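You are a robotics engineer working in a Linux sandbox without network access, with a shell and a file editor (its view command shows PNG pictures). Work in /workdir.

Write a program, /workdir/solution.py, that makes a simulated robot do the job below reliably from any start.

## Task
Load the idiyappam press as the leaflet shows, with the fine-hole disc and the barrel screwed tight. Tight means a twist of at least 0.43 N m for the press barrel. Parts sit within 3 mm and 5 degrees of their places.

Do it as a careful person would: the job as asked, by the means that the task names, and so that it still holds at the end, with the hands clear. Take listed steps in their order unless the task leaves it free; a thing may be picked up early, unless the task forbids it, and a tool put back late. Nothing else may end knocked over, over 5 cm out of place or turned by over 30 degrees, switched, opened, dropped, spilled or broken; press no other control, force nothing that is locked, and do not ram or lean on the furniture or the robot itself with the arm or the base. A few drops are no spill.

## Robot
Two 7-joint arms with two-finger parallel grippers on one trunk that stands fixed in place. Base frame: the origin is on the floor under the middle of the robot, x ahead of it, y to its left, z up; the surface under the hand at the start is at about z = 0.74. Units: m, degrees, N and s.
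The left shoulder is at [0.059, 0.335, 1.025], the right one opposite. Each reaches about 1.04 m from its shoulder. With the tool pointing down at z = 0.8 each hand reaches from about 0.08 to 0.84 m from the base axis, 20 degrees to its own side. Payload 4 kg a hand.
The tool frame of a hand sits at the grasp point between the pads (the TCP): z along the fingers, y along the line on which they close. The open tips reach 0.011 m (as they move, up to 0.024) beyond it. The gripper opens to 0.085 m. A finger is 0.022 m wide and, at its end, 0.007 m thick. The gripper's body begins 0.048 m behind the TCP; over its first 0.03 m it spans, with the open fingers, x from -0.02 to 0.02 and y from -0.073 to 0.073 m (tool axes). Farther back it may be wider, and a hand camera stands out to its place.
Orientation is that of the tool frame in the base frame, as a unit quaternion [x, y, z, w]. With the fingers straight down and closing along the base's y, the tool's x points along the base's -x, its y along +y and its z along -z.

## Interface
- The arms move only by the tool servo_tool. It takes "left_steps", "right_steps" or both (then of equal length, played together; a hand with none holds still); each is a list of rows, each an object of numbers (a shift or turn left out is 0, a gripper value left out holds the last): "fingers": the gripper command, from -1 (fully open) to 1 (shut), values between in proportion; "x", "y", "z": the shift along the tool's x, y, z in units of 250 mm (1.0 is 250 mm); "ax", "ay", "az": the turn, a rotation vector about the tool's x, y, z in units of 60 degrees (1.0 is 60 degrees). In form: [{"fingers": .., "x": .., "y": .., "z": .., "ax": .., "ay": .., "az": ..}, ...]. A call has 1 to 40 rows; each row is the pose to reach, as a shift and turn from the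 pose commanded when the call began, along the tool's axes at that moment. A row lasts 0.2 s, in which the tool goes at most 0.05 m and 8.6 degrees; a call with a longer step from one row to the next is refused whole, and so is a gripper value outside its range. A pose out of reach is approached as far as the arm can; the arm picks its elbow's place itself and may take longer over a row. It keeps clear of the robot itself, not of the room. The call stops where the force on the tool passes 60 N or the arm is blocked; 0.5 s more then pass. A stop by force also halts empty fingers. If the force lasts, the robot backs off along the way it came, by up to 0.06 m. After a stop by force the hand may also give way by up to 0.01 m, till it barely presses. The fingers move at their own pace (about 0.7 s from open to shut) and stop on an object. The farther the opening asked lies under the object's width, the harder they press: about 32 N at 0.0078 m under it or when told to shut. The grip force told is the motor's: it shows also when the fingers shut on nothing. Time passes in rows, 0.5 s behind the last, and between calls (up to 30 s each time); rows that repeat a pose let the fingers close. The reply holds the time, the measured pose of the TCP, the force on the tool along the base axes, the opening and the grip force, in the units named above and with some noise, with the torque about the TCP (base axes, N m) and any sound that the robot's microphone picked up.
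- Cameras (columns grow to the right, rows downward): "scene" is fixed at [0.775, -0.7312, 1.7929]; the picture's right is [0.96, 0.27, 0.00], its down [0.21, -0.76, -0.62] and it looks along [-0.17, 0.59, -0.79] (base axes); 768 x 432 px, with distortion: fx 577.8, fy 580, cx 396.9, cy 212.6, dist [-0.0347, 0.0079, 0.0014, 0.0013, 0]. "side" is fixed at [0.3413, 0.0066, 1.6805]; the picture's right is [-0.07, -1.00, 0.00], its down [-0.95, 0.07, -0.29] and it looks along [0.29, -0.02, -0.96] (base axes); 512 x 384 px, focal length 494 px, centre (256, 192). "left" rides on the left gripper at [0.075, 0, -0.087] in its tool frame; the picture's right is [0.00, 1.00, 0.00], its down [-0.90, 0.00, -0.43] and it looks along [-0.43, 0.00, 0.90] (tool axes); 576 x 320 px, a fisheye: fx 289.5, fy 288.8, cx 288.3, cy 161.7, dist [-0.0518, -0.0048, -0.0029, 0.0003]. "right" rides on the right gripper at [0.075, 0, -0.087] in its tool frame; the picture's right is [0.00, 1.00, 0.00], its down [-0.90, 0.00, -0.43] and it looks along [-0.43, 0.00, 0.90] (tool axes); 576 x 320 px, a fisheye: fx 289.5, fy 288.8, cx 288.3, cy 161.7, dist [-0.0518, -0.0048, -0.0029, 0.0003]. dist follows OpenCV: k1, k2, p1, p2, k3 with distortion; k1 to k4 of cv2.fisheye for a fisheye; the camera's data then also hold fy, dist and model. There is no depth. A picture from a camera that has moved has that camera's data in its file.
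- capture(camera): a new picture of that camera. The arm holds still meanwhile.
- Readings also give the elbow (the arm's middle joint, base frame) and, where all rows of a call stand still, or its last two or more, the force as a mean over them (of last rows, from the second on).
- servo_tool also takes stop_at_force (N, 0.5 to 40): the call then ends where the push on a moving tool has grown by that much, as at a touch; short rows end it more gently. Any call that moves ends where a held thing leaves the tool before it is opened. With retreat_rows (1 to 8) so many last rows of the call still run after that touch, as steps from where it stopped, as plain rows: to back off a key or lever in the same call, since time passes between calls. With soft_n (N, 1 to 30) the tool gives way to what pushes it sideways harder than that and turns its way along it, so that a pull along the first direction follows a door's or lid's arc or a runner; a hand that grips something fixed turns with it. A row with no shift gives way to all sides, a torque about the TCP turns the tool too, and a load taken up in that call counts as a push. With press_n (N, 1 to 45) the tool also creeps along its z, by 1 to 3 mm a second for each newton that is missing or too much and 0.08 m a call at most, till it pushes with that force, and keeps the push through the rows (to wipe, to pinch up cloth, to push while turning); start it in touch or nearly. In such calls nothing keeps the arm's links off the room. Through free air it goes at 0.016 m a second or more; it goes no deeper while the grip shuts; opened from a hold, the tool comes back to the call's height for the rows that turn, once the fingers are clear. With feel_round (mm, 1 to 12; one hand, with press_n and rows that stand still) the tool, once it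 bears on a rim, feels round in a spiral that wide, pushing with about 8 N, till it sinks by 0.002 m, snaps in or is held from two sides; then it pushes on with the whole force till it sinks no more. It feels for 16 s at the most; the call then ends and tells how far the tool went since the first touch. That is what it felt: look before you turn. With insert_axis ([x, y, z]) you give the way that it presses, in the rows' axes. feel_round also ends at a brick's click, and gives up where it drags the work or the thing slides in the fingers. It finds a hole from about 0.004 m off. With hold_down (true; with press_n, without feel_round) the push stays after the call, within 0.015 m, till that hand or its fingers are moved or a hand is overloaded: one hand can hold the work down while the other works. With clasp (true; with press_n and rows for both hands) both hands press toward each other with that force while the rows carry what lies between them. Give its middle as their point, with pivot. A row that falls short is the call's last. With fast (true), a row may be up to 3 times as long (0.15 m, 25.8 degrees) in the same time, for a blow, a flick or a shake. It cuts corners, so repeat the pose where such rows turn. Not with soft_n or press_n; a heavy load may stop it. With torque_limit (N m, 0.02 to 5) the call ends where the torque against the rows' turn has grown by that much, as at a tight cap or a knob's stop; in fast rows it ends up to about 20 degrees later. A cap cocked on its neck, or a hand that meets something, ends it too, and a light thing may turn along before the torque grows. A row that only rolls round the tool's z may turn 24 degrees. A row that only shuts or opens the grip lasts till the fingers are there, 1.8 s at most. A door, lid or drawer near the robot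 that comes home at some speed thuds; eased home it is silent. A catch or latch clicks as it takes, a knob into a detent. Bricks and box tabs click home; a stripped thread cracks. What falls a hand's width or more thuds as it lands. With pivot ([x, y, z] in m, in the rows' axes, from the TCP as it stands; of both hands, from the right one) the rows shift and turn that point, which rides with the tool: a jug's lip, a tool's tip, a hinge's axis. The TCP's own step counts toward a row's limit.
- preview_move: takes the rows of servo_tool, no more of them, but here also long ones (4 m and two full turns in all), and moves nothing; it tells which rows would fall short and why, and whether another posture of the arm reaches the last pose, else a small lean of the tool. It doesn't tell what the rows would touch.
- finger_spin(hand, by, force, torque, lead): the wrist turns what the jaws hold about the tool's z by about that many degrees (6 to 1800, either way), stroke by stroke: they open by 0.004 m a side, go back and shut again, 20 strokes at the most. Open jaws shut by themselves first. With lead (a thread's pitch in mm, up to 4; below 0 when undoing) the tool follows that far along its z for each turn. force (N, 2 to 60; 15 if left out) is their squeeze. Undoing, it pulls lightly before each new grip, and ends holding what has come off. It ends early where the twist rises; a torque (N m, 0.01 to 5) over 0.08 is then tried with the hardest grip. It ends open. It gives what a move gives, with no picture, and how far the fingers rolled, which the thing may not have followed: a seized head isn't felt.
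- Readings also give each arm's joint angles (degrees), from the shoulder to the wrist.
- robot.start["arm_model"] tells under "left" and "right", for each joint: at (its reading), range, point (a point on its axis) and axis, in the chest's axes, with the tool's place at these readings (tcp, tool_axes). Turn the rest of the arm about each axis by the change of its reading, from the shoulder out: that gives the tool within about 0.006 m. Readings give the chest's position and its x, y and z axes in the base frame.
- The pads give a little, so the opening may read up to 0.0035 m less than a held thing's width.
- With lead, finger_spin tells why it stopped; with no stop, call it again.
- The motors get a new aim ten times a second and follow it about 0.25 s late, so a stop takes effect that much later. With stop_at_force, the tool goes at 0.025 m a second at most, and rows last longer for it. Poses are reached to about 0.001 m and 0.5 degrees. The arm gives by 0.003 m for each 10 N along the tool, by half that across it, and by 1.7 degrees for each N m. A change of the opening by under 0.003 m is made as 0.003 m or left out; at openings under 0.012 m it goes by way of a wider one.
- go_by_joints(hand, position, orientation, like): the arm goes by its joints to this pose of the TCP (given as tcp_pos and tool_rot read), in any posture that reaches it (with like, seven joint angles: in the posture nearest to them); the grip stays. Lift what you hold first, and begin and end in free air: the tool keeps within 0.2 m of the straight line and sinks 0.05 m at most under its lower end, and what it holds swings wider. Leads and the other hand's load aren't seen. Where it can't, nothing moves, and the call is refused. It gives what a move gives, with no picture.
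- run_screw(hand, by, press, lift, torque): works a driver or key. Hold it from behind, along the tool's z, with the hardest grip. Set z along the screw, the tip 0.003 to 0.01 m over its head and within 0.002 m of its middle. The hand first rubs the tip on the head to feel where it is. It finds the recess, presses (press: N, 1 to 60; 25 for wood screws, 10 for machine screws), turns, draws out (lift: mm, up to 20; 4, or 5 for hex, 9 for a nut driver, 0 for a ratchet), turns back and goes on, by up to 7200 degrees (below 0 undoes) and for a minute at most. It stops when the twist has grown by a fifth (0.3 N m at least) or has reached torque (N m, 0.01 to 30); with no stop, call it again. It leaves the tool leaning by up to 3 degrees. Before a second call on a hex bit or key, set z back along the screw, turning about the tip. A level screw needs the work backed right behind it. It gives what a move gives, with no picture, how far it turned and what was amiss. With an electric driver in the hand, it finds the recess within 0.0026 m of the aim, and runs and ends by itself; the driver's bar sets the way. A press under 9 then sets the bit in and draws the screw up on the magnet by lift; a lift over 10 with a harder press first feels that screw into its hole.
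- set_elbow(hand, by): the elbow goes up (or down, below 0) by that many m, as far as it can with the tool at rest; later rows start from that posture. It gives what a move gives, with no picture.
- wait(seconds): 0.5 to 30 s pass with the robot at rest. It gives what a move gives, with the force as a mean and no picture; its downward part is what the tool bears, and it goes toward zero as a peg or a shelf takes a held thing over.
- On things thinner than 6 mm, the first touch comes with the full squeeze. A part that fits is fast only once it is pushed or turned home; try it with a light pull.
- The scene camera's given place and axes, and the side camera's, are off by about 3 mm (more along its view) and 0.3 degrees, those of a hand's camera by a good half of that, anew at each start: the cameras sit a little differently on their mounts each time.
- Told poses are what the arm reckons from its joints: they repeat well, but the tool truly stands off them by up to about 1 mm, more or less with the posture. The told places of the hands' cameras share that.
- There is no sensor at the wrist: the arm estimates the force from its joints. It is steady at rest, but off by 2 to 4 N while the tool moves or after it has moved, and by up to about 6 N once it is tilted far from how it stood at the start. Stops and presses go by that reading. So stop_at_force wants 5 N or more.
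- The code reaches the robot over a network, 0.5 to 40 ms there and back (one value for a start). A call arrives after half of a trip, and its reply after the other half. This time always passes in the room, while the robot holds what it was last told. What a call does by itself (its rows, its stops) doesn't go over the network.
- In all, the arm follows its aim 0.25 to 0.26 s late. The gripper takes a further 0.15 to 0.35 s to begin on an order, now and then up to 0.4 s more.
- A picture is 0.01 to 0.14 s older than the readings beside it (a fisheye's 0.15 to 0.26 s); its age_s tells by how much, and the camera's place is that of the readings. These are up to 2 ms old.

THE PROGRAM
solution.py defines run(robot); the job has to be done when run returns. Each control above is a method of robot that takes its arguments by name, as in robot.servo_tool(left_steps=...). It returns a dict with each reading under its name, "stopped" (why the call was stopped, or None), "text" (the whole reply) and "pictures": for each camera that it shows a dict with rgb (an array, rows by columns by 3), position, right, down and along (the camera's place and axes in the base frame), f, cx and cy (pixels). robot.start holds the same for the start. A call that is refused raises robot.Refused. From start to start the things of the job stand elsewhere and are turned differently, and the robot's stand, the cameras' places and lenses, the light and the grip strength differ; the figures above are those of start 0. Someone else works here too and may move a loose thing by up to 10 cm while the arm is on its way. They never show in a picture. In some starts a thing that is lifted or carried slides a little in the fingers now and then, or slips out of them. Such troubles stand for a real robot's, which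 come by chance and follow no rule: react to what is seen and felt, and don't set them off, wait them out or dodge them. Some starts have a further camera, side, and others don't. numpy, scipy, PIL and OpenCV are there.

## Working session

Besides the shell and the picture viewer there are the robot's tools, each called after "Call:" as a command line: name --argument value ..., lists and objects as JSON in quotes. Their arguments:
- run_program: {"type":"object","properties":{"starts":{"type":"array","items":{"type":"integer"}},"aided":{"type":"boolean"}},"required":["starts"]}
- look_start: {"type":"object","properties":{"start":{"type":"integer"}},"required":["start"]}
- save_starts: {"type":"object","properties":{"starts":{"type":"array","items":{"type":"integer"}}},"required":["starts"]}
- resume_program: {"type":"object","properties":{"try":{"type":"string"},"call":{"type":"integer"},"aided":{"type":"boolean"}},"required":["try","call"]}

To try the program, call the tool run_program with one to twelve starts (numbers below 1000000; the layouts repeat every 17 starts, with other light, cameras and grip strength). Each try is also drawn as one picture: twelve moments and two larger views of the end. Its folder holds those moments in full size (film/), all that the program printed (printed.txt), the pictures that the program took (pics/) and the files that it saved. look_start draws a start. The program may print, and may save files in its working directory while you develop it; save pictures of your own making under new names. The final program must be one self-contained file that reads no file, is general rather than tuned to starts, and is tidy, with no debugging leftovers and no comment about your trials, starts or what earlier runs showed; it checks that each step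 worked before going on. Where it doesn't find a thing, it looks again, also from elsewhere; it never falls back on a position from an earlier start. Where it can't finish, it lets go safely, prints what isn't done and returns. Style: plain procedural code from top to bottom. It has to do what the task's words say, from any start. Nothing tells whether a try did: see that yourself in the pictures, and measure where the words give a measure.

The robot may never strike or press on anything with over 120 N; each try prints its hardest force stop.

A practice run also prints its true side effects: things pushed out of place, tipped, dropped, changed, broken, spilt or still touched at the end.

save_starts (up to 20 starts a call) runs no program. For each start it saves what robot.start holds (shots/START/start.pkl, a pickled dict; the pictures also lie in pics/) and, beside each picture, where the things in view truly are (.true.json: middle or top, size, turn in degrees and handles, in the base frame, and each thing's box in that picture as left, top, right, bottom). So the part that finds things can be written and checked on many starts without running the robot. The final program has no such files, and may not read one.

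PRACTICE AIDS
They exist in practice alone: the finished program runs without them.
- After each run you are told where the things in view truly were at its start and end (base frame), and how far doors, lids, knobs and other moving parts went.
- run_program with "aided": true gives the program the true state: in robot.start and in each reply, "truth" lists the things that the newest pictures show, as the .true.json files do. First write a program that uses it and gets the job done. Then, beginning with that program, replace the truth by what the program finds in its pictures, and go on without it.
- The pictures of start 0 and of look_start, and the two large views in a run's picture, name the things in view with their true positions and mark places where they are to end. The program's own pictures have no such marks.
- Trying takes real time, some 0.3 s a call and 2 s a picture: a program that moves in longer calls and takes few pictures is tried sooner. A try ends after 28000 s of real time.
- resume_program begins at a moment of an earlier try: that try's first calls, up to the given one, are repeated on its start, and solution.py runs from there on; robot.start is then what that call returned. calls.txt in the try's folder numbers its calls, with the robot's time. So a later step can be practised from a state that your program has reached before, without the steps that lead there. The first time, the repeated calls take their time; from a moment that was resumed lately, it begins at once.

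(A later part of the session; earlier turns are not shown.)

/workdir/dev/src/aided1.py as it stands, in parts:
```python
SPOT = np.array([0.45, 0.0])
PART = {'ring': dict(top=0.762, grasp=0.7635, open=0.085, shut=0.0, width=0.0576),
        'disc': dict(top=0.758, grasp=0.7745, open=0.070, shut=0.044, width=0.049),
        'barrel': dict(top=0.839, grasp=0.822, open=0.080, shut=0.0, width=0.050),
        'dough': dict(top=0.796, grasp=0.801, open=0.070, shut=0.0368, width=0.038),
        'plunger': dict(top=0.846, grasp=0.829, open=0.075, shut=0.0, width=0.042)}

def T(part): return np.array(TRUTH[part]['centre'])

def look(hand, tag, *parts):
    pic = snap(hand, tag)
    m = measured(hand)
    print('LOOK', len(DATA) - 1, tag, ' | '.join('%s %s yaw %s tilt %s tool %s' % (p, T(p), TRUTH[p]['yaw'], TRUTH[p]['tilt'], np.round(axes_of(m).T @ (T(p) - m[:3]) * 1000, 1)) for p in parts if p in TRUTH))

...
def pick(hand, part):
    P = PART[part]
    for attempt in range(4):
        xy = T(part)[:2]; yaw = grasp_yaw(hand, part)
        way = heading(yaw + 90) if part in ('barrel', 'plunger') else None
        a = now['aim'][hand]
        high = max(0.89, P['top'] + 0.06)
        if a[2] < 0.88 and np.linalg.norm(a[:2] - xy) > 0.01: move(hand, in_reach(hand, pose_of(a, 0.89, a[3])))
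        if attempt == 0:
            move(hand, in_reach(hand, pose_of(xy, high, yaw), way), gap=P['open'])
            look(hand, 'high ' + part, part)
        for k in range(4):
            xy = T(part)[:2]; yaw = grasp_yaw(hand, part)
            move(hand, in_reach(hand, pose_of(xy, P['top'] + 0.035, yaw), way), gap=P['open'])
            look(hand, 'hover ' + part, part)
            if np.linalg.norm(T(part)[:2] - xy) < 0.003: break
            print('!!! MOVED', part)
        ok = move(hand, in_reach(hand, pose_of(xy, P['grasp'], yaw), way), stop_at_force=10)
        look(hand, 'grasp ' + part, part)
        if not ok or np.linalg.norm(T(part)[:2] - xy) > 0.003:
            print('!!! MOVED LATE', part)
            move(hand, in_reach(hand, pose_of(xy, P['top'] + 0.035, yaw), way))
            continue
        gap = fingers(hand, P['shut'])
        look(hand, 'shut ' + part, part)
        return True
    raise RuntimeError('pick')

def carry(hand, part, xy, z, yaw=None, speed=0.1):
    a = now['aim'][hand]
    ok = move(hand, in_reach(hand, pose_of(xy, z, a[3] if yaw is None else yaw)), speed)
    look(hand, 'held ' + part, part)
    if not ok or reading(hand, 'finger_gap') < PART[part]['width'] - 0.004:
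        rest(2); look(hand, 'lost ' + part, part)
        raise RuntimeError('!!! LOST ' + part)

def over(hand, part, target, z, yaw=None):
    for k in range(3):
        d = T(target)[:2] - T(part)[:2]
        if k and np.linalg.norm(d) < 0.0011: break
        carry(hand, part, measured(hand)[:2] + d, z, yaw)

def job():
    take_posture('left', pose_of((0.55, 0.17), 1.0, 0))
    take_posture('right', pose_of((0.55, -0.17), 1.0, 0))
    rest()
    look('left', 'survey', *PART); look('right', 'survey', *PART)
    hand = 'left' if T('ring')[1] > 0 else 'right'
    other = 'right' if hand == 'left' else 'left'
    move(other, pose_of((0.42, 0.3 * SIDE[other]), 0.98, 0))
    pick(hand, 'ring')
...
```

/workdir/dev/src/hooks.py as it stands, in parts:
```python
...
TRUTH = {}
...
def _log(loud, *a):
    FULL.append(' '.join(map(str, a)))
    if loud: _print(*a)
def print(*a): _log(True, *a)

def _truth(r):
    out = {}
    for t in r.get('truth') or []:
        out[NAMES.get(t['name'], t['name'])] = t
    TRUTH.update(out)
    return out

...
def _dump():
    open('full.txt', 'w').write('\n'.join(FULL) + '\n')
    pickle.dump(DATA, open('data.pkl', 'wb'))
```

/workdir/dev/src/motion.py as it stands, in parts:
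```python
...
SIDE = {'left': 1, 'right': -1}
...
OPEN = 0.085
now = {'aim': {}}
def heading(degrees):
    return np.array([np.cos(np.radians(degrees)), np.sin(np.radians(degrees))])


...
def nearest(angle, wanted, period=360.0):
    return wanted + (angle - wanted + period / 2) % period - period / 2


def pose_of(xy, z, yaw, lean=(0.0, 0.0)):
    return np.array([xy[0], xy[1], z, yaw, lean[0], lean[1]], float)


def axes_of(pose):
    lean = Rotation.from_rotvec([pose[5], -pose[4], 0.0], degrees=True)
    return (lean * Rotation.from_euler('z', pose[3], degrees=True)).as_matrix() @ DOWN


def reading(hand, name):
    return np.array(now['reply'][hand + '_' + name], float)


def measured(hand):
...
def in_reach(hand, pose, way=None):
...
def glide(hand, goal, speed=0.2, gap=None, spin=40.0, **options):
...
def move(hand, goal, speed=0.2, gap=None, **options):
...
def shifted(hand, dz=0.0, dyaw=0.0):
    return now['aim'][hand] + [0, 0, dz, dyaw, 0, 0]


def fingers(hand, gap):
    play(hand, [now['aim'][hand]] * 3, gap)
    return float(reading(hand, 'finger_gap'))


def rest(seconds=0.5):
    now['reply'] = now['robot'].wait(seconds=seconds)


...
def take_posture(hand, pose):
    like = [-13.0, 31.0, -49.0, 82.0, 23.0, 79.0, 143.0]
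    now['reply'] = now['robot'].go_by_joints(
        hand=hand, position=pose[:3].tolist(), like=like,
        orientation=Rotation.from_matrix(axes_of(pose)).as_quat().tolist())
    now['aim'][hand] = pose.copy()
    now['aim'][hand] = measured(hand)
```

Call:
run_program --starts '[0]' --aided true

```text
start 0: the program ran to its end; ended at 269 s after 186 calls; force stops 0; side effects: none; picture: runs/014_start0/film.png
truly, at the start (base frame, m): press ring middle [0.661, 0.002, 0.751], turned -84.0 degrees; fine-hole disc middle [0.603, 0.219, 0.757], turned -95.0 degrees; dough roll middle [0.621, -0.192, 0.77], turned -91.0 degrees; press plunger middle [0.72, -0.233, 0.795], turned -91.0 degrees; press barrel middle [0.707, 0.21, 0.791], turned -95.0 degrees; star disc middle [0.609, 0.289, 0.757], turned -95.0 degrees; slot disc middle [0.597, 0.149, 0.757], turned -95.0 degrees; blue tray middle [0.657, 0.214, 0.748], turned -95.0 degrees; green tray middle [0.675, -0.232, 0.745], turned -91.0 degrees
truly, at the end (base frame, m): press ring middle [0.454, -0.004, 0.751], turned 137.0 degrees; fine-hole disc middle [0.454, -0.004, 0.745], turned 124.0 degrees; dough roll middle [0.621, -0.192, 0.77], turned -91.0 degrees; press plunger middle [0.72, -0.233, 0.795], turned -91.0 degrees; press barrel middle [0.454, -0.004, 0.794], turned -67.0 degrees; star disc middle [0.609, 0.289, 0.757], turned -95.0 degrees; slot disc middle [0.597, 0.149, 0.757], turned -95.0 degrees; blue tray middle [0.657, 0.214, 0.748], turned -95.0 degrees
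0 tilt 0 tool [ -1.6   0.2 117.6] | ring [ 0.454 -0.004  0.751] yaw 137.0 tilt 0 tool [ -1.7   0.1 160.6]
LOOK 47 high dough dough [ 0.621 -0.192  0.77 ] yaw -91.0 tilt 0 tool [  0.7   1.1 119.3]
LOOK 48 hover dough dough [ 0.621 -0.192  0.77 ] yaw -91.0 tilt 0 tool [-0.   0.4 60.5]
LOOK 49 grasp dough dough [ 0.621 -0.192  0.77 ] yaw -91.0 tilt 0 tool [-0.1  0.4 31.2]
LOOK 50 shut dough dough [ 0.621 -0.192  0.77 ] yaw -91.0 tilt 0 tool [-0.   0.5 31.3]
LOOK 51 held dough dough [ 0.621 -0.192  0.77 ] yaw -91.0 tilt 0 tool [ 0.5  1.  49.7]
LOOK 52 held dough dough [ 0.621 -0.192  0.77 ] yaw -91.0 tilt 0 tool [-120.7  -47.    50.3]
LOOK 53 held dough dough [ 0.621 -0.192  0.77 ] yaw -91.0 tilt 0 tool [-120.4  -47.1  145.2]
LOOK 54 held dough dough [ 0.621 -0.192  0.77 ] yaw -91.0 tilt 0 tool [-244.   -79.   144.5]
LOOK 55 held dough dough [ 0.621 -0.192  0.77 ] yaw -91.0 tilt 0 tool [-482.7 -157.4  136.2]
   265.1 R aim [0.1155 0.3749 0.906 ] [-30.    0.2   3. ] err [  93.7 -106.2   -1.7] [-0.3  0.1 -1.8] gap 0.0372 0.1 F [-0.1, -0.5, 1.1] Mz 0.06 j7 58.4   ['right hand out of reach, approached as far as the arm can: row 6 (row 6: the arm would meet the other arm; short by 0.006 m and 0.0 degrees)']
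   265.8 R aim [0.1155 0.3749 0.906 ] [-30.    0.2   3. ] err [  94.  -106.3   -1.5] [-0.3  0.1 -1.8] gap 0.0372 0.0 F [0.1, -0.5, 1.1] Mz 0.06 j7 58.4   ['right hand out of reach, approached as far as the arm can: row 1 (row 1: the arm would meet the other arm; short by 0.018 m and 0.0 degrees)']
   266.6 R aim [0.1155 0.3749 0.906 ] [-30.    0.2   3. ] err [  94.  -106.3   -1.5] [-0.3  0.1 -1.8] gap 0.0372 0.2 F [0.0, -0.4, 1.1] Mz 0.06 j7 58.4   ['right hand out of reach, approached as far as the arm can: row 1 (row 1: the arm would meet the other arm; short by 0.018 m and 0.0 degrees)']
LOOK 56 held dough dough [ 0.621 -0.192  0.77 ] yaw -91.0 tilt 0 tool [-588.3 -193.2  127. ]
LOOK 57 lost dough dough [ 0.621 -0.192  0.77 ] yaw -91.0 tilt 0 tool [-588.3 -193.2  126.9]
Traceback (most recent call last):
  File "solution.py", line 361, in run
    job()
    ~~~^^
  File "solution.py", line 337, in job
    over(hand, 'dough', 'barrel', 0.906)
    ~~~~^^^^^^^^^^^^^^^^^^^^^^^^^^^^^^^^
  File "solution.py", line 244, in over
    carry(hand, part, measured(hand)[:2] + d, z, yaw)
    ~~~~~^^^^^^^^^^^^^^^^^^^^^^^^^^^^^^^^^^^^^^^^^^^^
  File "solution.py", line 238, in carry
    raise RuntimeError('!!! LOST ' + part)
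RuntimeError: !!! LOST dough
FAILED !!! LOST dough
```

```bash
cd /workdir; R=runs/014_start0; grep -n -A60 "LOOK.*ready" $R/full.txt | cut -c1-200 | sed -e 's/  */ /g' | head -64; grep -n "" $R/calls.txt | sed -n '150,175p' | tr '\n' ';'
```

```text
134:LOOK 42 ready barrel [ 0.454 -0.003 0.794] yaw -61.0 tilt 0 tool [-1. 0.3 27.4] | ring [ 0.454 -0.003 0.751] yaw 138.0 tilt 0 tool [-1.2 0.2 70.4]
135- 211.9 R aim [ 0.44 -0.2 0.93] [-100. 0. 0.] err [-0.7 -0.1 -0.8] [ 0. -0.2 -0.3] gap 0.0852 0.1 F [1.0, 1.1, 0.3] Mz -0.05 j7 48.7 
136- 214.4 R aim [ 0.4384 -0.0916 0.8 ] [-100. 11.3 64. ] err [ 0.2 -0.8 -0.9] [ 0.3 -0.2 -0.1] gap 0.0852 0.0 F [-2.6, -1.0, 0.7] Mz -0.35 j7 101.6 
137-LOOK 43 holder far ring [ 0.454 -0.003 0.751] yaw 138.0 tilt 0 tool [ -5.1 -0.1 102.6]
138- 216.4 R aim [ 0.4453 -0.0522 0.762 ] [-100. 11.3 64. ] err [-0. -0.3 -0.8] [ 0.3 -0.2 -0.1] gap 0.0852 0.1 F [-1.2, 0.5, 0.3] Mz -0.05 j7 102.2 
139-LOOK 44 holder near ring [ 0.454 -0.003 0.751] yaw 138.0 tilt 0 tool [12.1 0.1 49.8]
140- 219.0 R aim [ 0.4531 -0.0079 0.762 ] [-100. 11.3 64. ] err [ 0.3 -0.1 -0.7] [ 0.3 -0.2 -0.1] gap 0.0852 0.0 F [-2.6, 1.0, 0.0] Mz -0.32 j7 100.0 {'stop_at_force': 10} 
141-[-34.5 92.6 -61.2 119.8 3.9 -8.8 100. ] [ 0.4019 -0.5751 1.0121]
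142- 220.7 R aim [ 0.4531 -0.0079 0.762 ] [-100. 11.3 64. ] err [-0.2 -0.2 -0.6] [ 0.3 -0.4 -0. ] gap 0.058 31.6 F [-2.9, 0.9, -0.6] Mz -0.36 j7 100.0 
143- 223.4 L aim [ 0.454 -0.003 0.822] [262.5 0. 0. ] err [ 0. 0.8 -0.6] [0.5 0.2 0.2] gap 0.0492 31.3 F [1.5, 0.4, 0.1] Mz 0.3 j7 -75.1 
144-twist [0.59 0.68] 0.058 -63.0 137.0
145- 224.5 L aim [ 0.454 -0.003 0.822] [260. 0. 0.] err [ 0.1 0.9 -0.6] [0.5 0.1 0.1] gap 0.0492 30.9 F [1.8, 0.2, 0.3] Mz 0.44 j7 -72.8 
146-twist [0.73 0.83] 0.058 -65.0 137.0
147- 225.7 L aim [ 0.454 -0.003 0.822] [257.5 0. 0. ] err [ 0.3 0.9 -0.6] [1.1 0.1 0.1] gap 0.0492 31.4 F [1.7, -1.4, -0.3] Mz 0.53 j7 -70.6 
148-twist [0.82 0.93] 0.058 -67.0 136.0
149- 226.8 L aim [ 0.454 -0.003 0.822] [255. 0. 0.] err [ 0.5 1.2 -0.6] [0.9 0.1 0.1] gap 0.0492 31.8 F [0.2, -0.8, -1.2] Mz 0.48 j7 -68.1 
150-twist [0.77 0.94] 0.0576 -68.0 136.0
151- 227.9 L aim [ 0.454 -0.003 0.822] [252.5 0. 0. ] err [ 0.4 1.3 -0.7] [0.9 0.2 0.1] gap 0.0496 32.6 F [4.7, 0.2, -0.7] Mz 0.6 j7 -65.8 
152-twist [0.89 1. ] 0.0576 -68.0 135.0
153-LOOK 45 tight barrel [ 0.454 -0.004 0.794] yaw -68.0 tilt 0 tool [-2.4 0.2 27.3] | ring [ 0.454 -0.004 0.751] yaw 135.0 tilt 0 tool [-2.5 0.1 70.3]
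154- 228.9 L aim [ 0.454 -0.003 0.822] [257.5 0. 0. ] err [-0.1 0.5 -0.6] [-0.3 0.2 0.1] gap 0.0492 31.8 F [-0.2, 0.5, 0.3] Mz -0.02 j7 -69.7 
155- 230.4 L aim [ 0.454 -0.003 0.822] [257.5 0. 0. ] err [ 0.2 0.7 -0.5] [-0.3 0.2 0.1] gap 0.062 0.0 F [0.9, -0.2, -0.2] Mz 0.01 j7 -69.6 
156- 232.2 L aim [ 0.454 -0.003 0.912] [257.5 0. 0. ] err [-0.1 0.6 -0.5] [-0.3 0.2 0.3] gap 0.062 0.1 F [0.4, -0.1, -1.4] Mz -0.08 j7 -73.7 
157- 233.7 R aim [ 0.4531 -0.0079 0.762 ] [-100. 11.3 64. ] err [-0.2 -0.2 -0.6] [ 0.2 -0.2 -0.2] gap 0.0852 0.0 F [-2.3, -0.3, -0.3] Mz -0.32 j7 99.9 
158- 235.4 R aim [ 0.4453 -0.0522 0.765 ] [-100. 11.3 64. ] err [ 0.3 -0.5 -0.8] [ 0.1 -0.1 -0.1] gap 0.0852 0.1 F [-3.4, -0.5, -0.8] Mz -0.46 j7 100.5 
159- 236.6 R aim [ 0.4384 -0.0916 0.8 ] [-100. 11.3 64. ] err [-0.1 -0.5 -0.8] [ 0. 0. -0.2] gap 0.0852 0.0 F [-1.6, -0.7, -0.4] Mz -0.25 j7 98.8 
160-LOOK 46 after tight barrel [ 0.454 -0.004 0.794] yaw -67.0 tilt 0 tool [ -1.6 0.2 117.6] | ring [ 0.454 -0.004 0.751] yaw 137.0 tilt 0 tool [ -1.7 0.1 160.6]
161- 237.6 L aim [ 0.454 -0.003 0.942] [257.5 0. 0. ] err [-0.6 0.7 -0.5] [-0.3 0.2 0.1] gap 0.062 0.1 F [1.3, -1.4, -0.3] Mz 0.05 j7 -75.5 
162- 240.5 L aim [ 0.454 -0.003 0.942] [87.5 0. 0. ] err [-0.1 1.2 -0.1] [-0.3 0.4 0.1] gap 0.062 0.0 F [0.7, 1.3, -1.0] Mz -0.02 j7 26.5 
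163- 242.8 L aim [0.42 0.3 0.98] [90. 0. 0.] err [0.3 1. 0.2] [-0.2 0. 0.2] gap 0.062 0.1 F [-0.1, -0.5, -1.1] Mz 0.01 j7 60.8 
164- 245.3 R aim [ 0.44 -0.2 0.93] [-100. 0. 0.] err [-0.7 0.2 0.1] [0.2 0.2 0.1] gap 0.0852 0.1 F [0.2, -0.4, -0.1] Mz -0.04 j7 50.3 
165- 247.9 R aim [ 0.621 -0.192 0.89 ] [-30. 0. 0.] err [ 0.1 -1.1 -0.7] [-0.1 -0. -0.1] gap 0.07 0.0 F [-0.1, -0.8, -0.5] Mz -0.07 j7 117.1 
166-LOOK 47 high dough dough [ 0.621 -0.192 0.77 ] yaw -91.0 tilt 0 tool [ 0.7 1.1 119.3]
167- 249.1 R aim [ 0.621 -0.192 0.831] [-30. 0. 0.] err [-0.3 -0.2 -0.5] [-0.2 0.1 -0.1] gap 0.07 0.1 F [-1.3, 0.0, 0.8] Mz -0.02 j7 115.0 
168-LOOK 48 hover dough dough [ 0.621 -0.192 0.77 ] yaw -91.0 tilt 0 tool [-0. 0.4 60.5]
169- 251.0 R aim [ 0.621 -0.192 0.801] [-30. 0. 0.] err [-0.3 -0.2 0.2] [-0.2 0.1 -0.1] gap 0.07 0.0 F [-1.2, -1.3, 1.0] Mz 0.04 j7 114.1 {'stop_at_force': 10} 
170-LOOK 49 grasp dough dough [ 0.621 -0.192 0.77 ] yaw -91.0 tilt 0 tool [-0.1 0.4 31.2]
171- 252.6 R aim [ 0.621 -0.192 0.801] [-30. 0. 0.] err [-0.3 -0.3 0.3] [-0.2 0.1 -0.1] gap 0.0372 0.0 F [-1.1, -1.2, 1.0] Mz 0.04 j7 114.1 
172-LOOK 50 shut dough dough [ 0.621 -0.192 0.77 ] yaw -91.0 tilt 0 tool [-0. 0.5 31.3]
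173- 253.6 R aim [ 0.621 -0.192 0.82 ] [-30. 0. 0.] err [-0.1 -1. -0.3] [-0.2 0.1 -0.1] gap 0.0372 0.0 F [0.0, -0.6, -0.8] Mz -0.1 j7 114.7 
174-LOOK 51 held dough dough [ 0.621 -0.192 0.77 ] yaw -91.0 tilt 0 tool [ 0.5 1. 49.7]
175- 255.8 R aim [ 0.54 -0.09 0.82] [-30. 0. 0.] err [ 0.2 -0.6 -0.1] [-0.2 0.1 -0.1] gap 0.0372 0.0 F [-0.1, -0.2, 0.5] Mz -0.02 j7 99.9 
176-LOOK 52 held dough dough [ 0.621 -0.192 0.77 ] yaw -91.0 tilt 0 tool [-120.7 -47. 50.3]
177- 257.6 R aim [ 0.54 -0.09 0.915] [-30. 0. 0.] err [ 0.3 -0.7 0. ] [-0.2 0.1 -0. ] gap 0.0372 0.1 F [-0.9, -1.0, 0.1] Mz -0.06 j7 103.6 
178-LOOK 53 held dough dough [ 0.621 -0.192 0.77 ] yaw -91.0 tilt 0 tool [-120.4 -47.1 145.2]
179- 259.8 R aim [0.45 0. 0.915] [-30. 0. 0.] err [-0.5 -0.7 -1.2] [-0.2 0.1 -0.1] gap 0.0372 0.0 F [0.3, -0.4, 0.3] Mz -0.01 j7 89.2 
180-LOOK 54 held dough dough [ 0.621 -0.192 0.77 ] yaw -91.0 tilt 0 tool [-244. -79. 144.5]
181- 263.2 R aim [0.2825 0.1873 0.906 ] [-30. 0. 0.] err [-0. -0.4 -1.2] [-0.2 0.1 -0.1] gap 0.0372 0.2 F [0.4, -0.4, 0.7] Mz -0.09 j7 64.9 
182-LOOK 55 held dough dough [ 0.621 -0.192 0.77 ] yaw -91.0 tilt 0 tool [-482.7 -157.4 136.2]
183- 265.1 R aim [0.1155 0.3749 0.906 ] [-30. 0.2 3. ] err [ 93.7 -106.2 -1.7] [-0.3 0.1 -1.8] gap 0.0372 0.1 F [-0.1, -0.5, 1.1] Mz 0.06 j7 58.4 ['right hand out of reach, approached as 
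184- 265.8 R aim [0.1155 0.3749 0.906 ] [-30. 0.2 3. ] err [ 94. -106.3 -1.5] [-0.3 0.1 -1.8] gap 0.0372 0.0 F [0.1, -0.5, 1.1] Mz 0.06 j7 58.4 ['right hand out of reach, approached as f
185- 266.6 R aim [0.1155 0.3749 0.906 ] [-30. 0.2 3. ] err [ 94. -106.3 -1.5] [-0.3 0.1 -1.8] gap 0.0372 0.2 F [0.0, -0.4, 1.1] Mz 0.06 j7 58.4 ['right hand out of reach, approached as f
186-LOOK 56 held dough dough [ 0.621 -0.192 0.77 ] yaw -91.0 tilt 0 tool [-588.3 -193.2 127. ]
187-LOOK 57 lost dough dough [ 0.621 -0.192 0.77 ] yaw -91.0 tilt 0 tool [-588.3 -193.2 126.9]
188-FAILED !!! LOST dough
150:150 227.9 s servo_tool;151:151 227.9 s capture;152:152 228.9 s servo_tool;153:153 230.4 s servo_tool;154:154 232.2 s servo_tool;155:155 233.7 s servo_tool;156:156 235.4 s servo_tool;157:157 236.6 s servo_tool;158:158 236.6 s capture;159:159 237.6 s servo_tool;160:160 240.5 s servo_tool;161:161 242.8 s servo_tool;162:162 245.3 s servo_tool;163:163 247.9 s servo_tool;164:164 247.9 s capture;165:165 249.1 s servo_tool;166:166 249.1 s capture;167:167 251.0 s servo_tool;168:168 251.1 s capture;169:169 252.6 s servo_tool;170:170 252.7 s capture;171:171 253.6 s servo_tool;172:172 253.6 s capture;173:173 255.8 s servo_tool;174:174 255.8 s capture;175:175 257.6 s servo_tool;
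```

```bash
cd /workdir; cat > dev/src/exp.py <<'E'

def resume(robot, yl, yr):
    now['robot'] = robot; now['reply'] = robot.start; _truth(robot.start)
    rest()
    for h, y in (('left', yl), ('right', yr)):
        now['aim'][h] = pose_of((0, 0), 0, y); now['aim'][h] = measured(h)

def run(robot):
    resume(robot, 90, -30)
    hand = 'right'
    try:
        for g in (0.0372, 0.0362, 0.0352, 0.0345):
            fingers(hand, 0.045)
            fingers(hand, g); rest(1)
            print(g, reading(hand, 'finger_gap'), reading(hand, 'grip_force'), now['reply']['text'][-200:].split('\n')[-1])
            look(hand, 'shut dough', 'dough')
            if reading(hand, 'grip_force') > 2.5: break
        carry(hand, 'dough', now['aim'][hand], 0.82)
        carry(hand, 'dough', SPOT + [0.09, -0.09], 0.82)
        carry(hand, 'dough', SPOT + [0.09, -0.09], 0.915)
        carry(hand, 'dough', SPOT, 0.915)
        over(hand, 'dough', 'barrel', 0.906)
        glide(hand, pose_of(now['aim'][hand], 0.866, now['aim'][hand][3]), 0.02, stop_at_force=5)
        look(hand, 'down dough', 'barrel', 'dough')
        fingers(hand, 0.05)
        rest(1)
        move(hand, shifted(hand, 0.04)); look(hand, 'placed dough', 'barrel', 'dough')
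        move(hand, shifted(hand, 0.06)); look(hand, 'placed dough', 'barrel', 'dough')
        p, R = T('barrel'), 0
        move(hand, pose_of(p[:2] + 0.075 * heading(-30), 0.90, -30)); look(hand, 'inside', 'barrel', 'dough')
        pick(hand, 'plunger')
        carry(hand, 'plunger', now['aim'][hand], 0.848)
        yaw = nearest(TRUTH['barrel']['yaw'], -90, 180)
        carry(hand, 'plunger', SPOT + [0.11, -0.07], 0.848)
        carry(hand, 'plunger', SPOT + [0.11, -0.07], 0.945, yaw)
        carry(hand, 'plunger', SPOT, 0.945)
        over(hand, 'plunger', 'barrel', 0.935)
        glide(hand, pose_of(now['aim'][hand], 0.880, now['aim'][hand][3]), 0.015, stop_at_force=5)
        look(hand, 'down plunger', 'barrel', 'plunger', 'dough')
        fingers(hand, 0.06)
        move(hand, shifted(hand, 0.06)); look(hand, 'placed plunger', *PART)
        move(hand, pose_of((0.42, -0.25), 1.0, 0))
    except Exception as e:
        print('FAILED', repr(e))
    _dump()
E
sed -i "s/'dough': dict(top=0.796, grasp=0.801, open=0.070, shut=0.0368, width=0.038)/'dough': dict(top=0.796, grasp=0.801, open=0.070, shut=0.035, width=0.036)/" dev/src/aided1.py
sed -i "s/        if k and np.linalg.norm(d) < 0.0011: break/        if k and np.linalg.norm(d) < 0.0011: break\n        if np.linalg.norm(d) > 0.13: raise RuntimeError('!!! far')/" dev/src/aided1.py
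cat dev/src/motion.py dev/src/hooks.py dev/src/aided1.py dev/src/exp.py > solution.py
```

```text
(no output)
```

Call:
resume_program --try "runs/014_start0" --call 168 --aided true

```text
start 0: the program ran to its end; ended at 276 s after 23 calls; force stops 0; side effects: none; picture: runs/015_start0/film.png
truly, at the start (base frame, m): press ring middle [0.661, 0.002, 0.751], turned -84.0 degrees; fine-hole disc middle [0.603, 0.219, 0.757], turned -95.0 degrees; dough roll middle [0.621, -0.192, 0.77], turned -91.0 degrees; press plunger middle [0.72, -0.233, 0.795], turned -91.0 degrees; press barrel middle [0.707, 0.21, 0.791], turned -95.0 degrees; star disc middle [0.609, 0.289, 0.757], turned -95.0 degrees; slot disc middle [0.597, 0.149, 0.757], turned -95.0 degrees; blue tray middle [0.657, 0.214, 0.748], turned -95.0 degrees; green tray middle [0.675, -0.232, 0.745], turned -91.0 degrees
truly, at the end (base frame, m): press ring middle [0.454, -0.004, 0.751], turned 137.0 degrees; fine-hole disc middle [0.454, -0.004, 0.745], turned 124.0 degrees; dough roll middle [0.588, -0.157, 0.77], turned -93.0 degrees; press plunger middle [0.72, -0.233, 0.795], turned -91.0 degrees; press barrel middle [0.454, -0.004, 0.794], turned -67.0 degrees; green tray middle [0.675, -0.232, 0.745], turned -91.0 degrees; slot disc middle [0.597, 0.149, 0.757], turned -95.0 degrees; star disc middle [0.609, 0.289, 0.757], turned -95.0 degrees; blue tray middle [0.657, 0.214, 0.748], turned -95.0 degrees; leaflet middle [0.918, -0.028, 0.873], turned -91.0 degrees
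0.0372 0.0372 0.3 chest axes: [[1.0, 0.0, 0.0], [0.0, 1.0, 0.0], [0.0, 0.0, 1.0]]
LOOK 0 shut dough dough [ 0.621 -0.192  0.77 ] yaw -91.0 tilt 0 tool [ 0.2  0.3 30.3]
0.0362 0.0364 1.2 chest axes: [[1.0, 0.0, 0.0], [0.0, 1.0, 0.0], [0.0, 0.0, 1.0]]
LOOK 1 shut dough dough [ 0.621 -0.192  0.77 ] yaw -91.0 tilt 0 tool [ 0.2  0.3 30.3]
   264.8 R aim [ 0.6211 -0.1926  0.8011] [-30.2   0.1  -0.1] err [-0.2  0.4 -0.7] [0. 0. 0.] gap 0.0452 0.9 F [-1.2, -1.6, 1.0] Mz -0.09 j7 114.1  STOP stopped in row 3 (right hand): the held thing left the tool; the commanded pose is now the measured one 
0.0352 0.0352 0.9 chest axes: [[1.0, 0.0, 0.0], [0.0, 1.0, 0.0], [0.0, 0.0, 1.0]]
LOOK 2 shut dough dough [ 0.621 -0.192  0.77 ] yaw -91.0 tilt 0 tool [ 0.1  0.3 30.4]
0.0345 0.0344 1.1 chest axes: [[1.0, 0.0, 0.0], [0.0, 1.0, 0.0], [0.0, 0.0, 1.0]]
LOOK 3 shut dough dough [ 0.621 -0.192  0.77 ] yaw -91.0 tilt 0 tool [ 0.1  0.3 30.5]
LOOK 4 held dough dough [ 0.62  -0.192  0.789] yaw -91.0 tilt 0 tool [ 1.   0.4 30.8]
   273.1 R aim [ 0.54 -0.09  0.82] [-30.2   0.    0. ] err [ 31.5 -40.5   0.4] [-0.1  0.2 -0.2] gap 0.034 0.0 F [0.2, -1.1, 0.2] Mz 0.05 j7 105.5  STOP stopped in row 5 (right hand): the held thing left the tool; the commanded pose is now the measured one 
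LOOK 5 held dough dough [ 0.588 -0.157  0.77 ] yaw -93.0 tilt 0 tool [-27.4 -14.5  50.5]
LOOK 6 lost dough dough [ 0.588 -0.157  0.77 ] yaw -93.0 tilt 0 tool [-27.8 -14.7  50.2]
FAILED RuntimeError('!!! LOST dough')
```

```bash
cd /workdir; cut -c1-220 runs/015*/printed.txt | sed -e 's/  */ /g'
```

```text
0.0372 0.0372 0.3 chest axes: [[1.0, 0.0, 0.0], [0.0, 1.0, 0.0], [0.0, 0.0, 1.0]]
LOOK 0 shut dough dough [ 0.621 -0.192 0.77 ] yaw -91.0 tilt 0 tool [ 0.2 0.3 30.3]
0.0362 0.0364 1.2 chest axes: [[1.0, 0.0, 0.0], [0.0, 1.0, 0.0], [0.0, 0.0, 1.0]]
LOOK 1 shut dough dough [ 0.621 -0.192 0.77 ] yaw -91.0 tilt 0 tool [ 0.2 0.3 30.3]
 264.8 R aim [ 0.6211 -0.1926 0.8011] [-30.2 0.1 -0.1] err [-0.2 0.4 -0.7] [0. 0. 0.] gap 0.0452 0.9 F [-1.2, -1.6, 1.0] Mz -0.09 j7 114.1 STOP stopped in row 3 (right hand): the held thing left the tool; the com
0.0352 0.0352 0.9 chest axes: [[1.0, 0.0, 0.0], [0.0, 1.0, 0.0], [0.0, 0.0, 1.0]]
LOOK 2 shut dough dough [ 0.621 -0.192 0.77 ] yaw -91.0 tilt 0 tool [ 0.1 0.3 30.4]
0.0345 0.0344 1.1 chest axes: [[1.0, 0.0, 0.0], [0.0, 1.0, 0.0], [0.0, 0.0, 1.0]]
LOOK 3 shut dough dough [ 0.621 -0.192 0.77 ] yaw -91.0 tilt 0 tool [ 0.1 0.3 30.5]
LOOK 4 held dough dough [ 0.62 -0.192 0.789] yaw -91.0 tilt 0 tool [ 1. 0.4 30.8]
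 273.1 R aim [ 0.54 -0.09 0.82] [-30.2 0. 0. ] err [ 31.5 -40.5 0.4] [-0.1 0.2 -0.2] gap 0.034 0.0 F [0.2, -1.1, 0.2] Mz 0.05 j7 105.5 STOP stopped in row 5 (right hand): the held thing left the tool; the com
LOOK 5 held dough dough [ 0.588 -0.157 0.77 ] yaw -93.0 tilt 0 tool [-27.4 -14.5 50.5]
LOOK 6 lost dough dough [ 0.588 -0.157 0.77 ] yaw -93.0 tilt 0 tool [-27.8 -14.7 50.2]
FAILED RuntimeError('!!! LOST dough')
```

```bash
cd /workdir; python3 - <<'E'
s=open('dev/src/exp.py').read()
a=s.index("        for g in (0.0372"); b=s.index("        carry(hand, 'dough', now")
s=s[:a]+"""        for g in (0.036, 0.0329, 0.0298, 0.0267, 0.0236):
            fingers(hand, g); rest(1)
            f = [float(reading(hand, 'grip_force'))]
            for k in range(3): rest(0.5); f.append(float(reading(hand, 'grip_force')))
            print(g, reading(hand, 'finger_gap'), f)
            look(hand, 'shut dough', 'dough')
            if np.mean(f) > 2.5: break
"""+s[b:]
open('dev/src/exp.py','w').write(s)
E
sed -i "s/shut=0.035, width=0.036/shut=0.031, width=0.028/" dev/src/aided1.py
cat dev/src/motion.py dev/src/hooks.py dev/src/aided1.py dev/src/exp.py > solution.py
```

```text
(no output)
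```

Call:
resume_program --try "runs/014_start0" --call 168 --aided true

```text
start 0: the program ran to its end; ended at 317 s after 65 calls; force stops 0; side effects: none; picture: runs/016_start0/film.png
truly, at the start (base frame, m): press ring middle [0.661, 0.002, 0.751], turned -84.0 degrees; fine-hole disc middle [0.603, 0.219, 0.757], turned -95.0 degrees; dough roll middle [0.621, -0.192, 0.77], turned -91.0 degrees; press plunger middle [0.72, -0.233, 0.795], turned -91.0 degrees; press barrel middle [0.707, 0.21, 0.791], turned -95.0 degrees; star disc middle [0.609, 0.289, 0.757], turned -95.0 degrees; slot disc middle [0.597, 0.149, 0.757], turned -95.0 degrees; blue tray middle [0.657, 0.214, 0.748], turned -95.0 degrees; green tray middle [0.675, -0.232, 0.745], turned -91.0 degrees
truly, at the end (base frame, m): press ring middle [0.454, -0.004, 0.751], turned 137.0 degrees; fine-hole disc middle [0.454, -0.004, 0.745], turned 124.0 degrees; dough roll middle [0.454, -0.005, 0.772], turned -102.0 degrees; press plunger middle [0.454, -0.004, 0.849], turned -67.0 degrees; press barrel middle [0.454, -0.004, 0.794], turned -67.0 degrees; star disc middle [0.609, 0.289, 0.757], turned -95.0 degrees; slot disc middle [0.597, 0.149, 0.757], turned -95.0 degrees; blue tray middle [0.657, 0.214, 0.748], turned -95.0 degrees; green tray middle [0.675, -0.232, 0.745], turned -91.0 degrees
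539 -0.09   0.789] yaw -91.0 tilt 0 tool [ 0.9 -0.2 30.8]
LOOK 5 held dough dough [ 0.539 -0.09   0.884] yaw -91.0 tilt 0 tool [ 1.4  0.1 30.9]
LOOK 6 held dough dough [0.448 0.    0.884] yaw -91.0 tilt 0 tool [ 1.2 -0.  31.1]
LOOK 7 held dough dough [ 0.454 -0.005  0.875] yaw -91.0 tilt 0 tool [ 0.3  0.  30.7]
LOOK 8 down dough barrel [ 0.454 -0.004  0.794] yaw -67.0 tilt 0 tool [ 0.8  0.6 71.4] | dough [ 0.454 -0.005  0.834] yaw -91.0 tilt 0 tool [ 0.2 -0.4 31.4]
LOOK 9 placed dough barrel [ 0.454 -0.004  0.794] yaw -67.0 tilt 0 tool [  1.4   0.5 111.9] | dough [ 0.454 -0.005  0.772] yaw -102.0 tilt 0 tool [  0.9  -0.3 133.9]
LOOK 10 placed dough barrel [ 0.454 -0.004  0.794] yaw -67.0 tilt 0 tool [  1.1   0.3 172. ] | dough [ 0.454 -0.005  0.772] yaw -102.0 tilt 0 tool [  0.7  -0.6 194. ]
LOOK 11 inside barrel [ 0.454 -0.004  0.794] yaw -67.0 tilt 0 tool [ 76.    0.9 105.8] | dough [ 0.454 -0.005  0.772] yaw -102.0 tilt 0 tool [ 75.5   0.  127.8]
LOOK 12 high plunger plunger [ 0.72  -0.233  0.795] yaw -91.0 tilt 0 tool [ -0.8  -0.5 110.2]
LOOK 13 hover plunger plunger [ 0.72  -0.233  0.795] yaw -91.0 tilt 0 tool [ 0.1  0.4 85.6]
LOOK 14 grasp plunger plunger [ 0.72  -0.233  0.795] yaw -91.0 tilt 0 tool [ 0.4 -0.2 33.2]
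LOOK 15 shut plunger plunger [ 0.72  -0.233  0.795] yaw -91.0 tilt 0 tool [ 0.3 -0.3 33.6]
LOOK 16 held plunger plunger [ 0.72  -0.232  0.814] yaw -91.0 tilt 0 tool [ 0.4 -0.4 33.2]
LOOK 17 held plunger plunger [ 0.56  -0.07   0.814] yaw -91.0 tilt 0 tool [ 0.5  0.4 33.7]
LOOK 18 held plunger plunger [ 0.559 -0.07   0.911] yaw -67.0 tilt 0 tool [ 0.5 -0.2 33.7]
LOOK 19 held plunger plunger [ 0.449 -0.001  0.911] yaw -67.0 tilt 0 tool [-0.  -0.1 33.7]
LOOK 20 held plunger plunger [ 0.453 -0.005  0.901] yaw -67.0 tilt 0 tool [ 0.  -0.5 33.8]
LOOK 21 held plunger plunger [ 0.453 -0.004  0.901] yaw -67.0 tilt 0 tool [ 0.9 -0.3 33.9]
LOOK 22 down plunger barrel [ 0.454 -0.004  0.794] yaw -67.0 tilt 0 tool [ 0.2 -0.  88.9] | plunger [ 0.454 -0.004  0.849] yaw -67.0 tilt 0 tool [ 0.4 -0.1 33.9] | dough [ 0.454 -0.005  0.772] yaw -102.0 tilt 0 tool [ -0.8  -0.4 110.9]
LOOK 23 placed plunger ring [ 0.454 -0.004  0.751] yaw 137.0 tilt 0 tool [ -0.6   0.2 192. ] | disc [ 0.454 -0.004  0.745] yaw 124.0 tilt 0 tool [ -0.6   0.3 198. ] | barrel [ 0.454 -0.004  0.794] yaw -67.0 tilt 0 tool [ -0.4   0.1 149. ] | dough [ 0.454 -0.005  0.772] yaw -102.0 tilt 0 tool [ -1.4  -0.2 171. ] | plunger [ 0.454 -0.004  0.849] yaw -67.0 tilt 0 tool [-0.2  0.  94. ]
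```

```bash
cd /workdir; cut -c1-220 runs/016*/printed.txt | sed -e 's/  */ /g' | head -16
```

```text
0.036 0.0364 [1.4, 0.6, 0.9, 1.0]
LOOK 0 shut dough dough [ 0.621 -0.192 0.77 ] yaw -91.0 tilt 0 tool [ 0.4 0.6 31.3]
0.0329 0.0332 [1.9, 1.7, 1.7, 1.7]
LOOK 1 shut dough dough [ 0.621 -0.192 0.77 ] yaw -91.0 tilt 0 tool [ 0.5 0.5 30.9]
0.0298 0.0308 [4.4, 4.4, 4.4, 4.7]
LOOK 2 shut dough dough [ 0.621 -0.192 0.77 ] yaw -91.0 tilt 0 tool [ 0.5 0.5 31.1]
LOOK 3 held dough dough [ 0.621 -0.192 0.788] yaw -91.0 tilt 0 tool [ 0.3 0.5 31.5]
LOOK 4 held dough dough [ 0.539 -0.09 0.789] yaw -91.0 tilt 0 tool [ 0.9 -0.2 30.8]
LOOK 5 held dough dough [ 0.539 -0.09 0.884] yaw -91.0 tilt 0 tool [ 1.4 0.1 30.9]
LOOK 6 held dough dough [0.448 0. 0.884] yaw -91.0 tilt 0 tool [ 1.2 -0. 31.1]
LOOK 7 held dough dough [ 0.454 -0.005 0.875] yaw -91.0 tilt 0 tool [ 0.3 0. 30.7]
LOOK 8 down dough barrel [ 0.454 -0.004 0.794] yaw -67.0 tilt 0 tool [ 0.8 0.6 71.4] | dough [ 0.454 -0.005 0.834] yaw -91.0 tilt 0 tool [ 0.2 -0.4 31.4]
LOOK 9 placed dough barrel [ 0.454 -0.004 0.794] yaw -67.0 tilt 0 tool [ 1.4 0.5 111.9] | dough [ 0.454 -0.005 0.772] yaw -102.0 tilt 0 tool [ 0.9 -0.3 133.9]
LOOK 10 placed dough barrel [ 0.454 -0.004 0.794] yaw -67.0 tilt 0 tool [ 1.1 0.3 172. ] | dough [ 0.454 -0.005 0.772] yaw -102.0 tilt 0 tool [ 0.7 -0.6 194. ]
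LOOK 11 inside barrel [ 0.454 -0.004 0.794] yaw -67.0 tilt 0 tool [ 76. 0.9 105.8] | dough [ 0.454 -0.005 0.772] yaw -102.0 tilt 0 tool [ 75.5 0. 127.8]
LOOK 12 high plunger plunger [ 0.72 -0.233 0.795] yaw -91.0 tilt 0 tool [ -0.8 -0.5 110.2]
```

```bash
cd /workdir; python3 - <<'E'
s=open('dev/src/aided1.py').read()
s=s[:s.index('def job():')]
s=s.replace("shut=0.031, width=0.028","shut=0.030, width=0.031")
s=s.replace("""    look(hand, 'held ' + part, part)
    if not ok or""","""    look(hand, 'held ' + part, part)
    m = measured(hand); off = axes_of(m).T @ (T(part) - m[:3])
    if np.linalg.norm(off - now['off']) > 0.0016 or abs(TRUTH[part]['tilt'] - now['tilt']) > 1.5: print('!!! SLID', part, np.round((off - now['off']) * 1000, 1), 'tilt', TRUTH[part]['tilt'], 'gap', reading(hand, 'finger_gap'), reading(hand, 'grip_force'), 't', now['reply']['clock'])
    now['off'] = off; now['tilt'] = TRUTH[part]['tilt']
    if not ok or np.linalg.norm(off - now['off0']) > 0.03 or""")
s=s.replace("""        look(hand, 'shut ' + part, part)
""","""        look(hand, 'shut ' + part, part)
        m = measured(hand); now['off0'] = now['off'] = axes_of(m).T @ (T(part) - m[:3]); now['tilt'] = TRUTH[part]['tilt']
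        print('GRIP', part, gap, reading(hand, 'grip_force'), 'lean', m[4:])
""")
s=s.replace("raise RuntimeError('!!! LOST ' + part)","raise Lost('!!! LOST %s %s at hand %s' % (part, TRUTH[part], measured(hand)))")
s=s.replace("def T(part)","class Lost(Exception): pass\n\ndef T(part)")
s=s.replace("print('!!! MOVED', part)","print('!!! MOVED', part, xy, T(part), now['reply']['clock'])").replace("print('!!! MOVED LATE', part)","print('!!! MOVED LATE', part, xy, T(part), ok, now['reply']['clock'])")
s=s.replace("""            look(hand, 'high ' + part, part)
""","""            look(hand, 'high ' + part, part)
            if np.linalg.norm(T(part)[:2] - xy) > 0.003: print('!!! MOVED EARLY', part, xy, T(part), now['reply']['clock'])
""")
s=s.replace("pose_of(xy, P['grasp'], yaw), way), stop","pose_of(xy, P['grasp'] + TRUTH[part]['foot_top_z'][1] - P['top'], yaw), way), stop")
s+='''
def do_ring(hand):
    pick(hand, 'ring')
    carry(hand, 'ring', now['aim'][hand], 0.785)
    carry(hand, 'ring', SPOT, 0.785)
    glide(hand, shifted(hand, -0.025), 0.025, stop_at_force=5)
    fingers(hand, OPEN)
    move(hand, shifted(hand, 0.04)); look(hand, 'placed ring', 'ring')
    move(hand, pose_of(SPOT, 0.9, now['aim'][hand][3]))
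    if hand == 'right': move('right', pose_of((0.42, -0.3), 0.98, 0))

def do_disc(hand):
    pick(hand, 'disc')
    carry(hand, 'disc', now['aim'][hand], 0.797)
    carry(hand, 'disc', SPOT + [0.0, 0.03], 0.797)
    over(hand, 'disc', 'ring', 0.792)
    glide(hand, shifted(hand, -0.015), 0.008, stop_at_force=5)
    look(hand, 'down disc', 'disc', 'ring')
    fingers(hand, 0.056)
    move(hand, shifted(hand, 0.02)); look(hand, 'placed disc', 'disc', 'ring')
    print('RESULT disc', T('disc') - T('ring'), TRUTH['disc']['tilt'])

def do_barrel(hand):
    pick(hand, 'barrel')
    carry(hand, 'barrel', now['aim'][hand], 0.852)
    carry(hand, 'barrel', SPOT + [0.04, 0.05], 0.852)
    over(hand, 'barrel', 'ring', 0.849)
    glide(hand, shifted(hand, -0.025), 0.012, stop_at_force=6)
    look(hand, 'down barrel', 'barrel', 'ring')
    print('RESULT barrel', T('barrel') - T('ring'), TRUTH['barrel']['tilt'])
    fingers(hand, 0.07)
    m = measured(hand); now['aim'][hand] = m
    move(hand, pose_of(m, 0.875, m[3]))
    look(hand, 'stroke', 'barrel', 'ring')
    move(hand, shifted(hand, 0, 180), spin=110)
    look(hand, 'stroke', 'barrel', 'ring')
    move(hand, pose_of(T('barrel'), 0.818, now['aim'][hand][3]), 0.05)
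    fingers(hand, 0)
    goal = now['aim'][hand].copy(); goal[3] = 85
    glide(hand, goal, spin=60, press_n=20)
    fingers(hand, 0.07)
    m = measured(hand); now['aim'][hand] = m
    move(hand, pose_of(m, 0.9, m[3]))
    look(hand, 'stroke', 'barrel', 'ring')

def do_dough(hand):
    pick(hand, 'dough')
    carry(hand, 'dough', now['aim'][hand], 0.82)
    carry(hand, 'dough', SPOT + [0.09, -0.09], 0.82)
    carry(hand, 'dough', SPOT + [0.09, -0.09], 0.917)
    carry(hand, 'dough', SPOT + [0.0, 0.0], 0.917)
    over(hand, 'dough', 'barrel', 0.912)
    glide(hand, pose_of(now['aim'][hand], 0.873, now['aim'][hand][3]), 0.025, stop_at_force=5)
    look(hand, 'down dough', 'barrel', 'dough')
    fingers(hand, 0.05)
    move(hand, shifted(hand, 0.04)); look(hand, 'placed dough', 'barrel', 'dough')
    move(hand, pose_of(T('barrel')[:2] + 0.075 * heading(-30), 0.90, -30)); look(hand, 'inside', 'barrel', 'dough')
    print('RESULT dough', T('dough') - T('barrel'), TRUTH['dough']['tilt'])

def do_plunger(hand):
    pick(hand, 'plunger')
    carry(hand, 'plunger', now['aim'][hand], 0.848)
    yaw = nearest(TRUTH['barrel']['yaw'], -90, 180)
    carry(hand, 'plunger', SPOT + [0.11, -0.07], 0.848)
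    carry(hand, 'plunger', SPOT + [0.11, -0.07], 0.95, yaw)
    carry(hand, 'plunger', SPOT, 0.95)
    over(hand, 'plunger', 'barrel', 0.942)
    glide(hand, pose_of(now['aim'][hand], 0.880, now['aim'][hand][3]), 0.025, stop_at_force=5)
    look(hand, 'down plunger', 'barrel', 'plunger', 'dough')
    fingers(hand, 0.06)
    move(hand, shifted(hand, 0.06)); look(hand, 'placed plunger', 'plunger')
    print('RESULT plunger', T('plunger') - T('barrel'), TRUTH['plunger']['tilt'], TRUTH['plunger']['yaw'], TRUTH['barrel']['yaw'])

def job():
    take_posture('left', pose_of((0.55, 0.17), 1.0, 0))
    take_posture('right', pose_of((0.55, -0.17), 1.0, 0))
    rest()
    look('left', 'survey'); look('right', 'survey')
    first = 'left' if T('ring')[1] > 0 else 'right'
    other = 'right' if first == 'left' else 'left'
    move(other, pose_of((0.42, 0.3 * SIDE[other]), 0.98, 0))
    for step, hand, part in ((do_ring, first, 'ring'), (do_disc, 'left', 'disc'), (do_barrel, 'left', 'barrel'), (do_dough, 'right', 'dough'), (do_plunger, 'right', 'plunger')):
        if part == 'dough': move('left', pose_of((0.42, 0.3), 0.98, 90))
        for attempt in range(3):
            try:
                step(hand); break
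            except Lost as e:
                print(e)
                fingers(hand, 0.07)
                a = now['aim'][hand]; move(hand, in_reach(hand, pose_of(a, max(a[2], 0.9), a[3])))
                look(hand, 'after loss', part)
                if TRUTH[part]['tilt'] > 10: break

def run(robot):
    now['robot'] = robot; now['reply'] = robot.start
    _truth(robot.start)
    try:
        job()
    except Exception as e:
        import traceback; print('FAILED', traceback.format_exc()[-600:])
    _dump()
'''
s=s.replace("    print('LOOK', len","    _log(False, 'LOOK', len")
open('dev/src/aided2.py','w').write(s)
E
cat dev/src/motion.py dev/src/hooks.py dev/src/aided2.py > solution.py; python3 -c "import solution"
```

```text
(no output)
```

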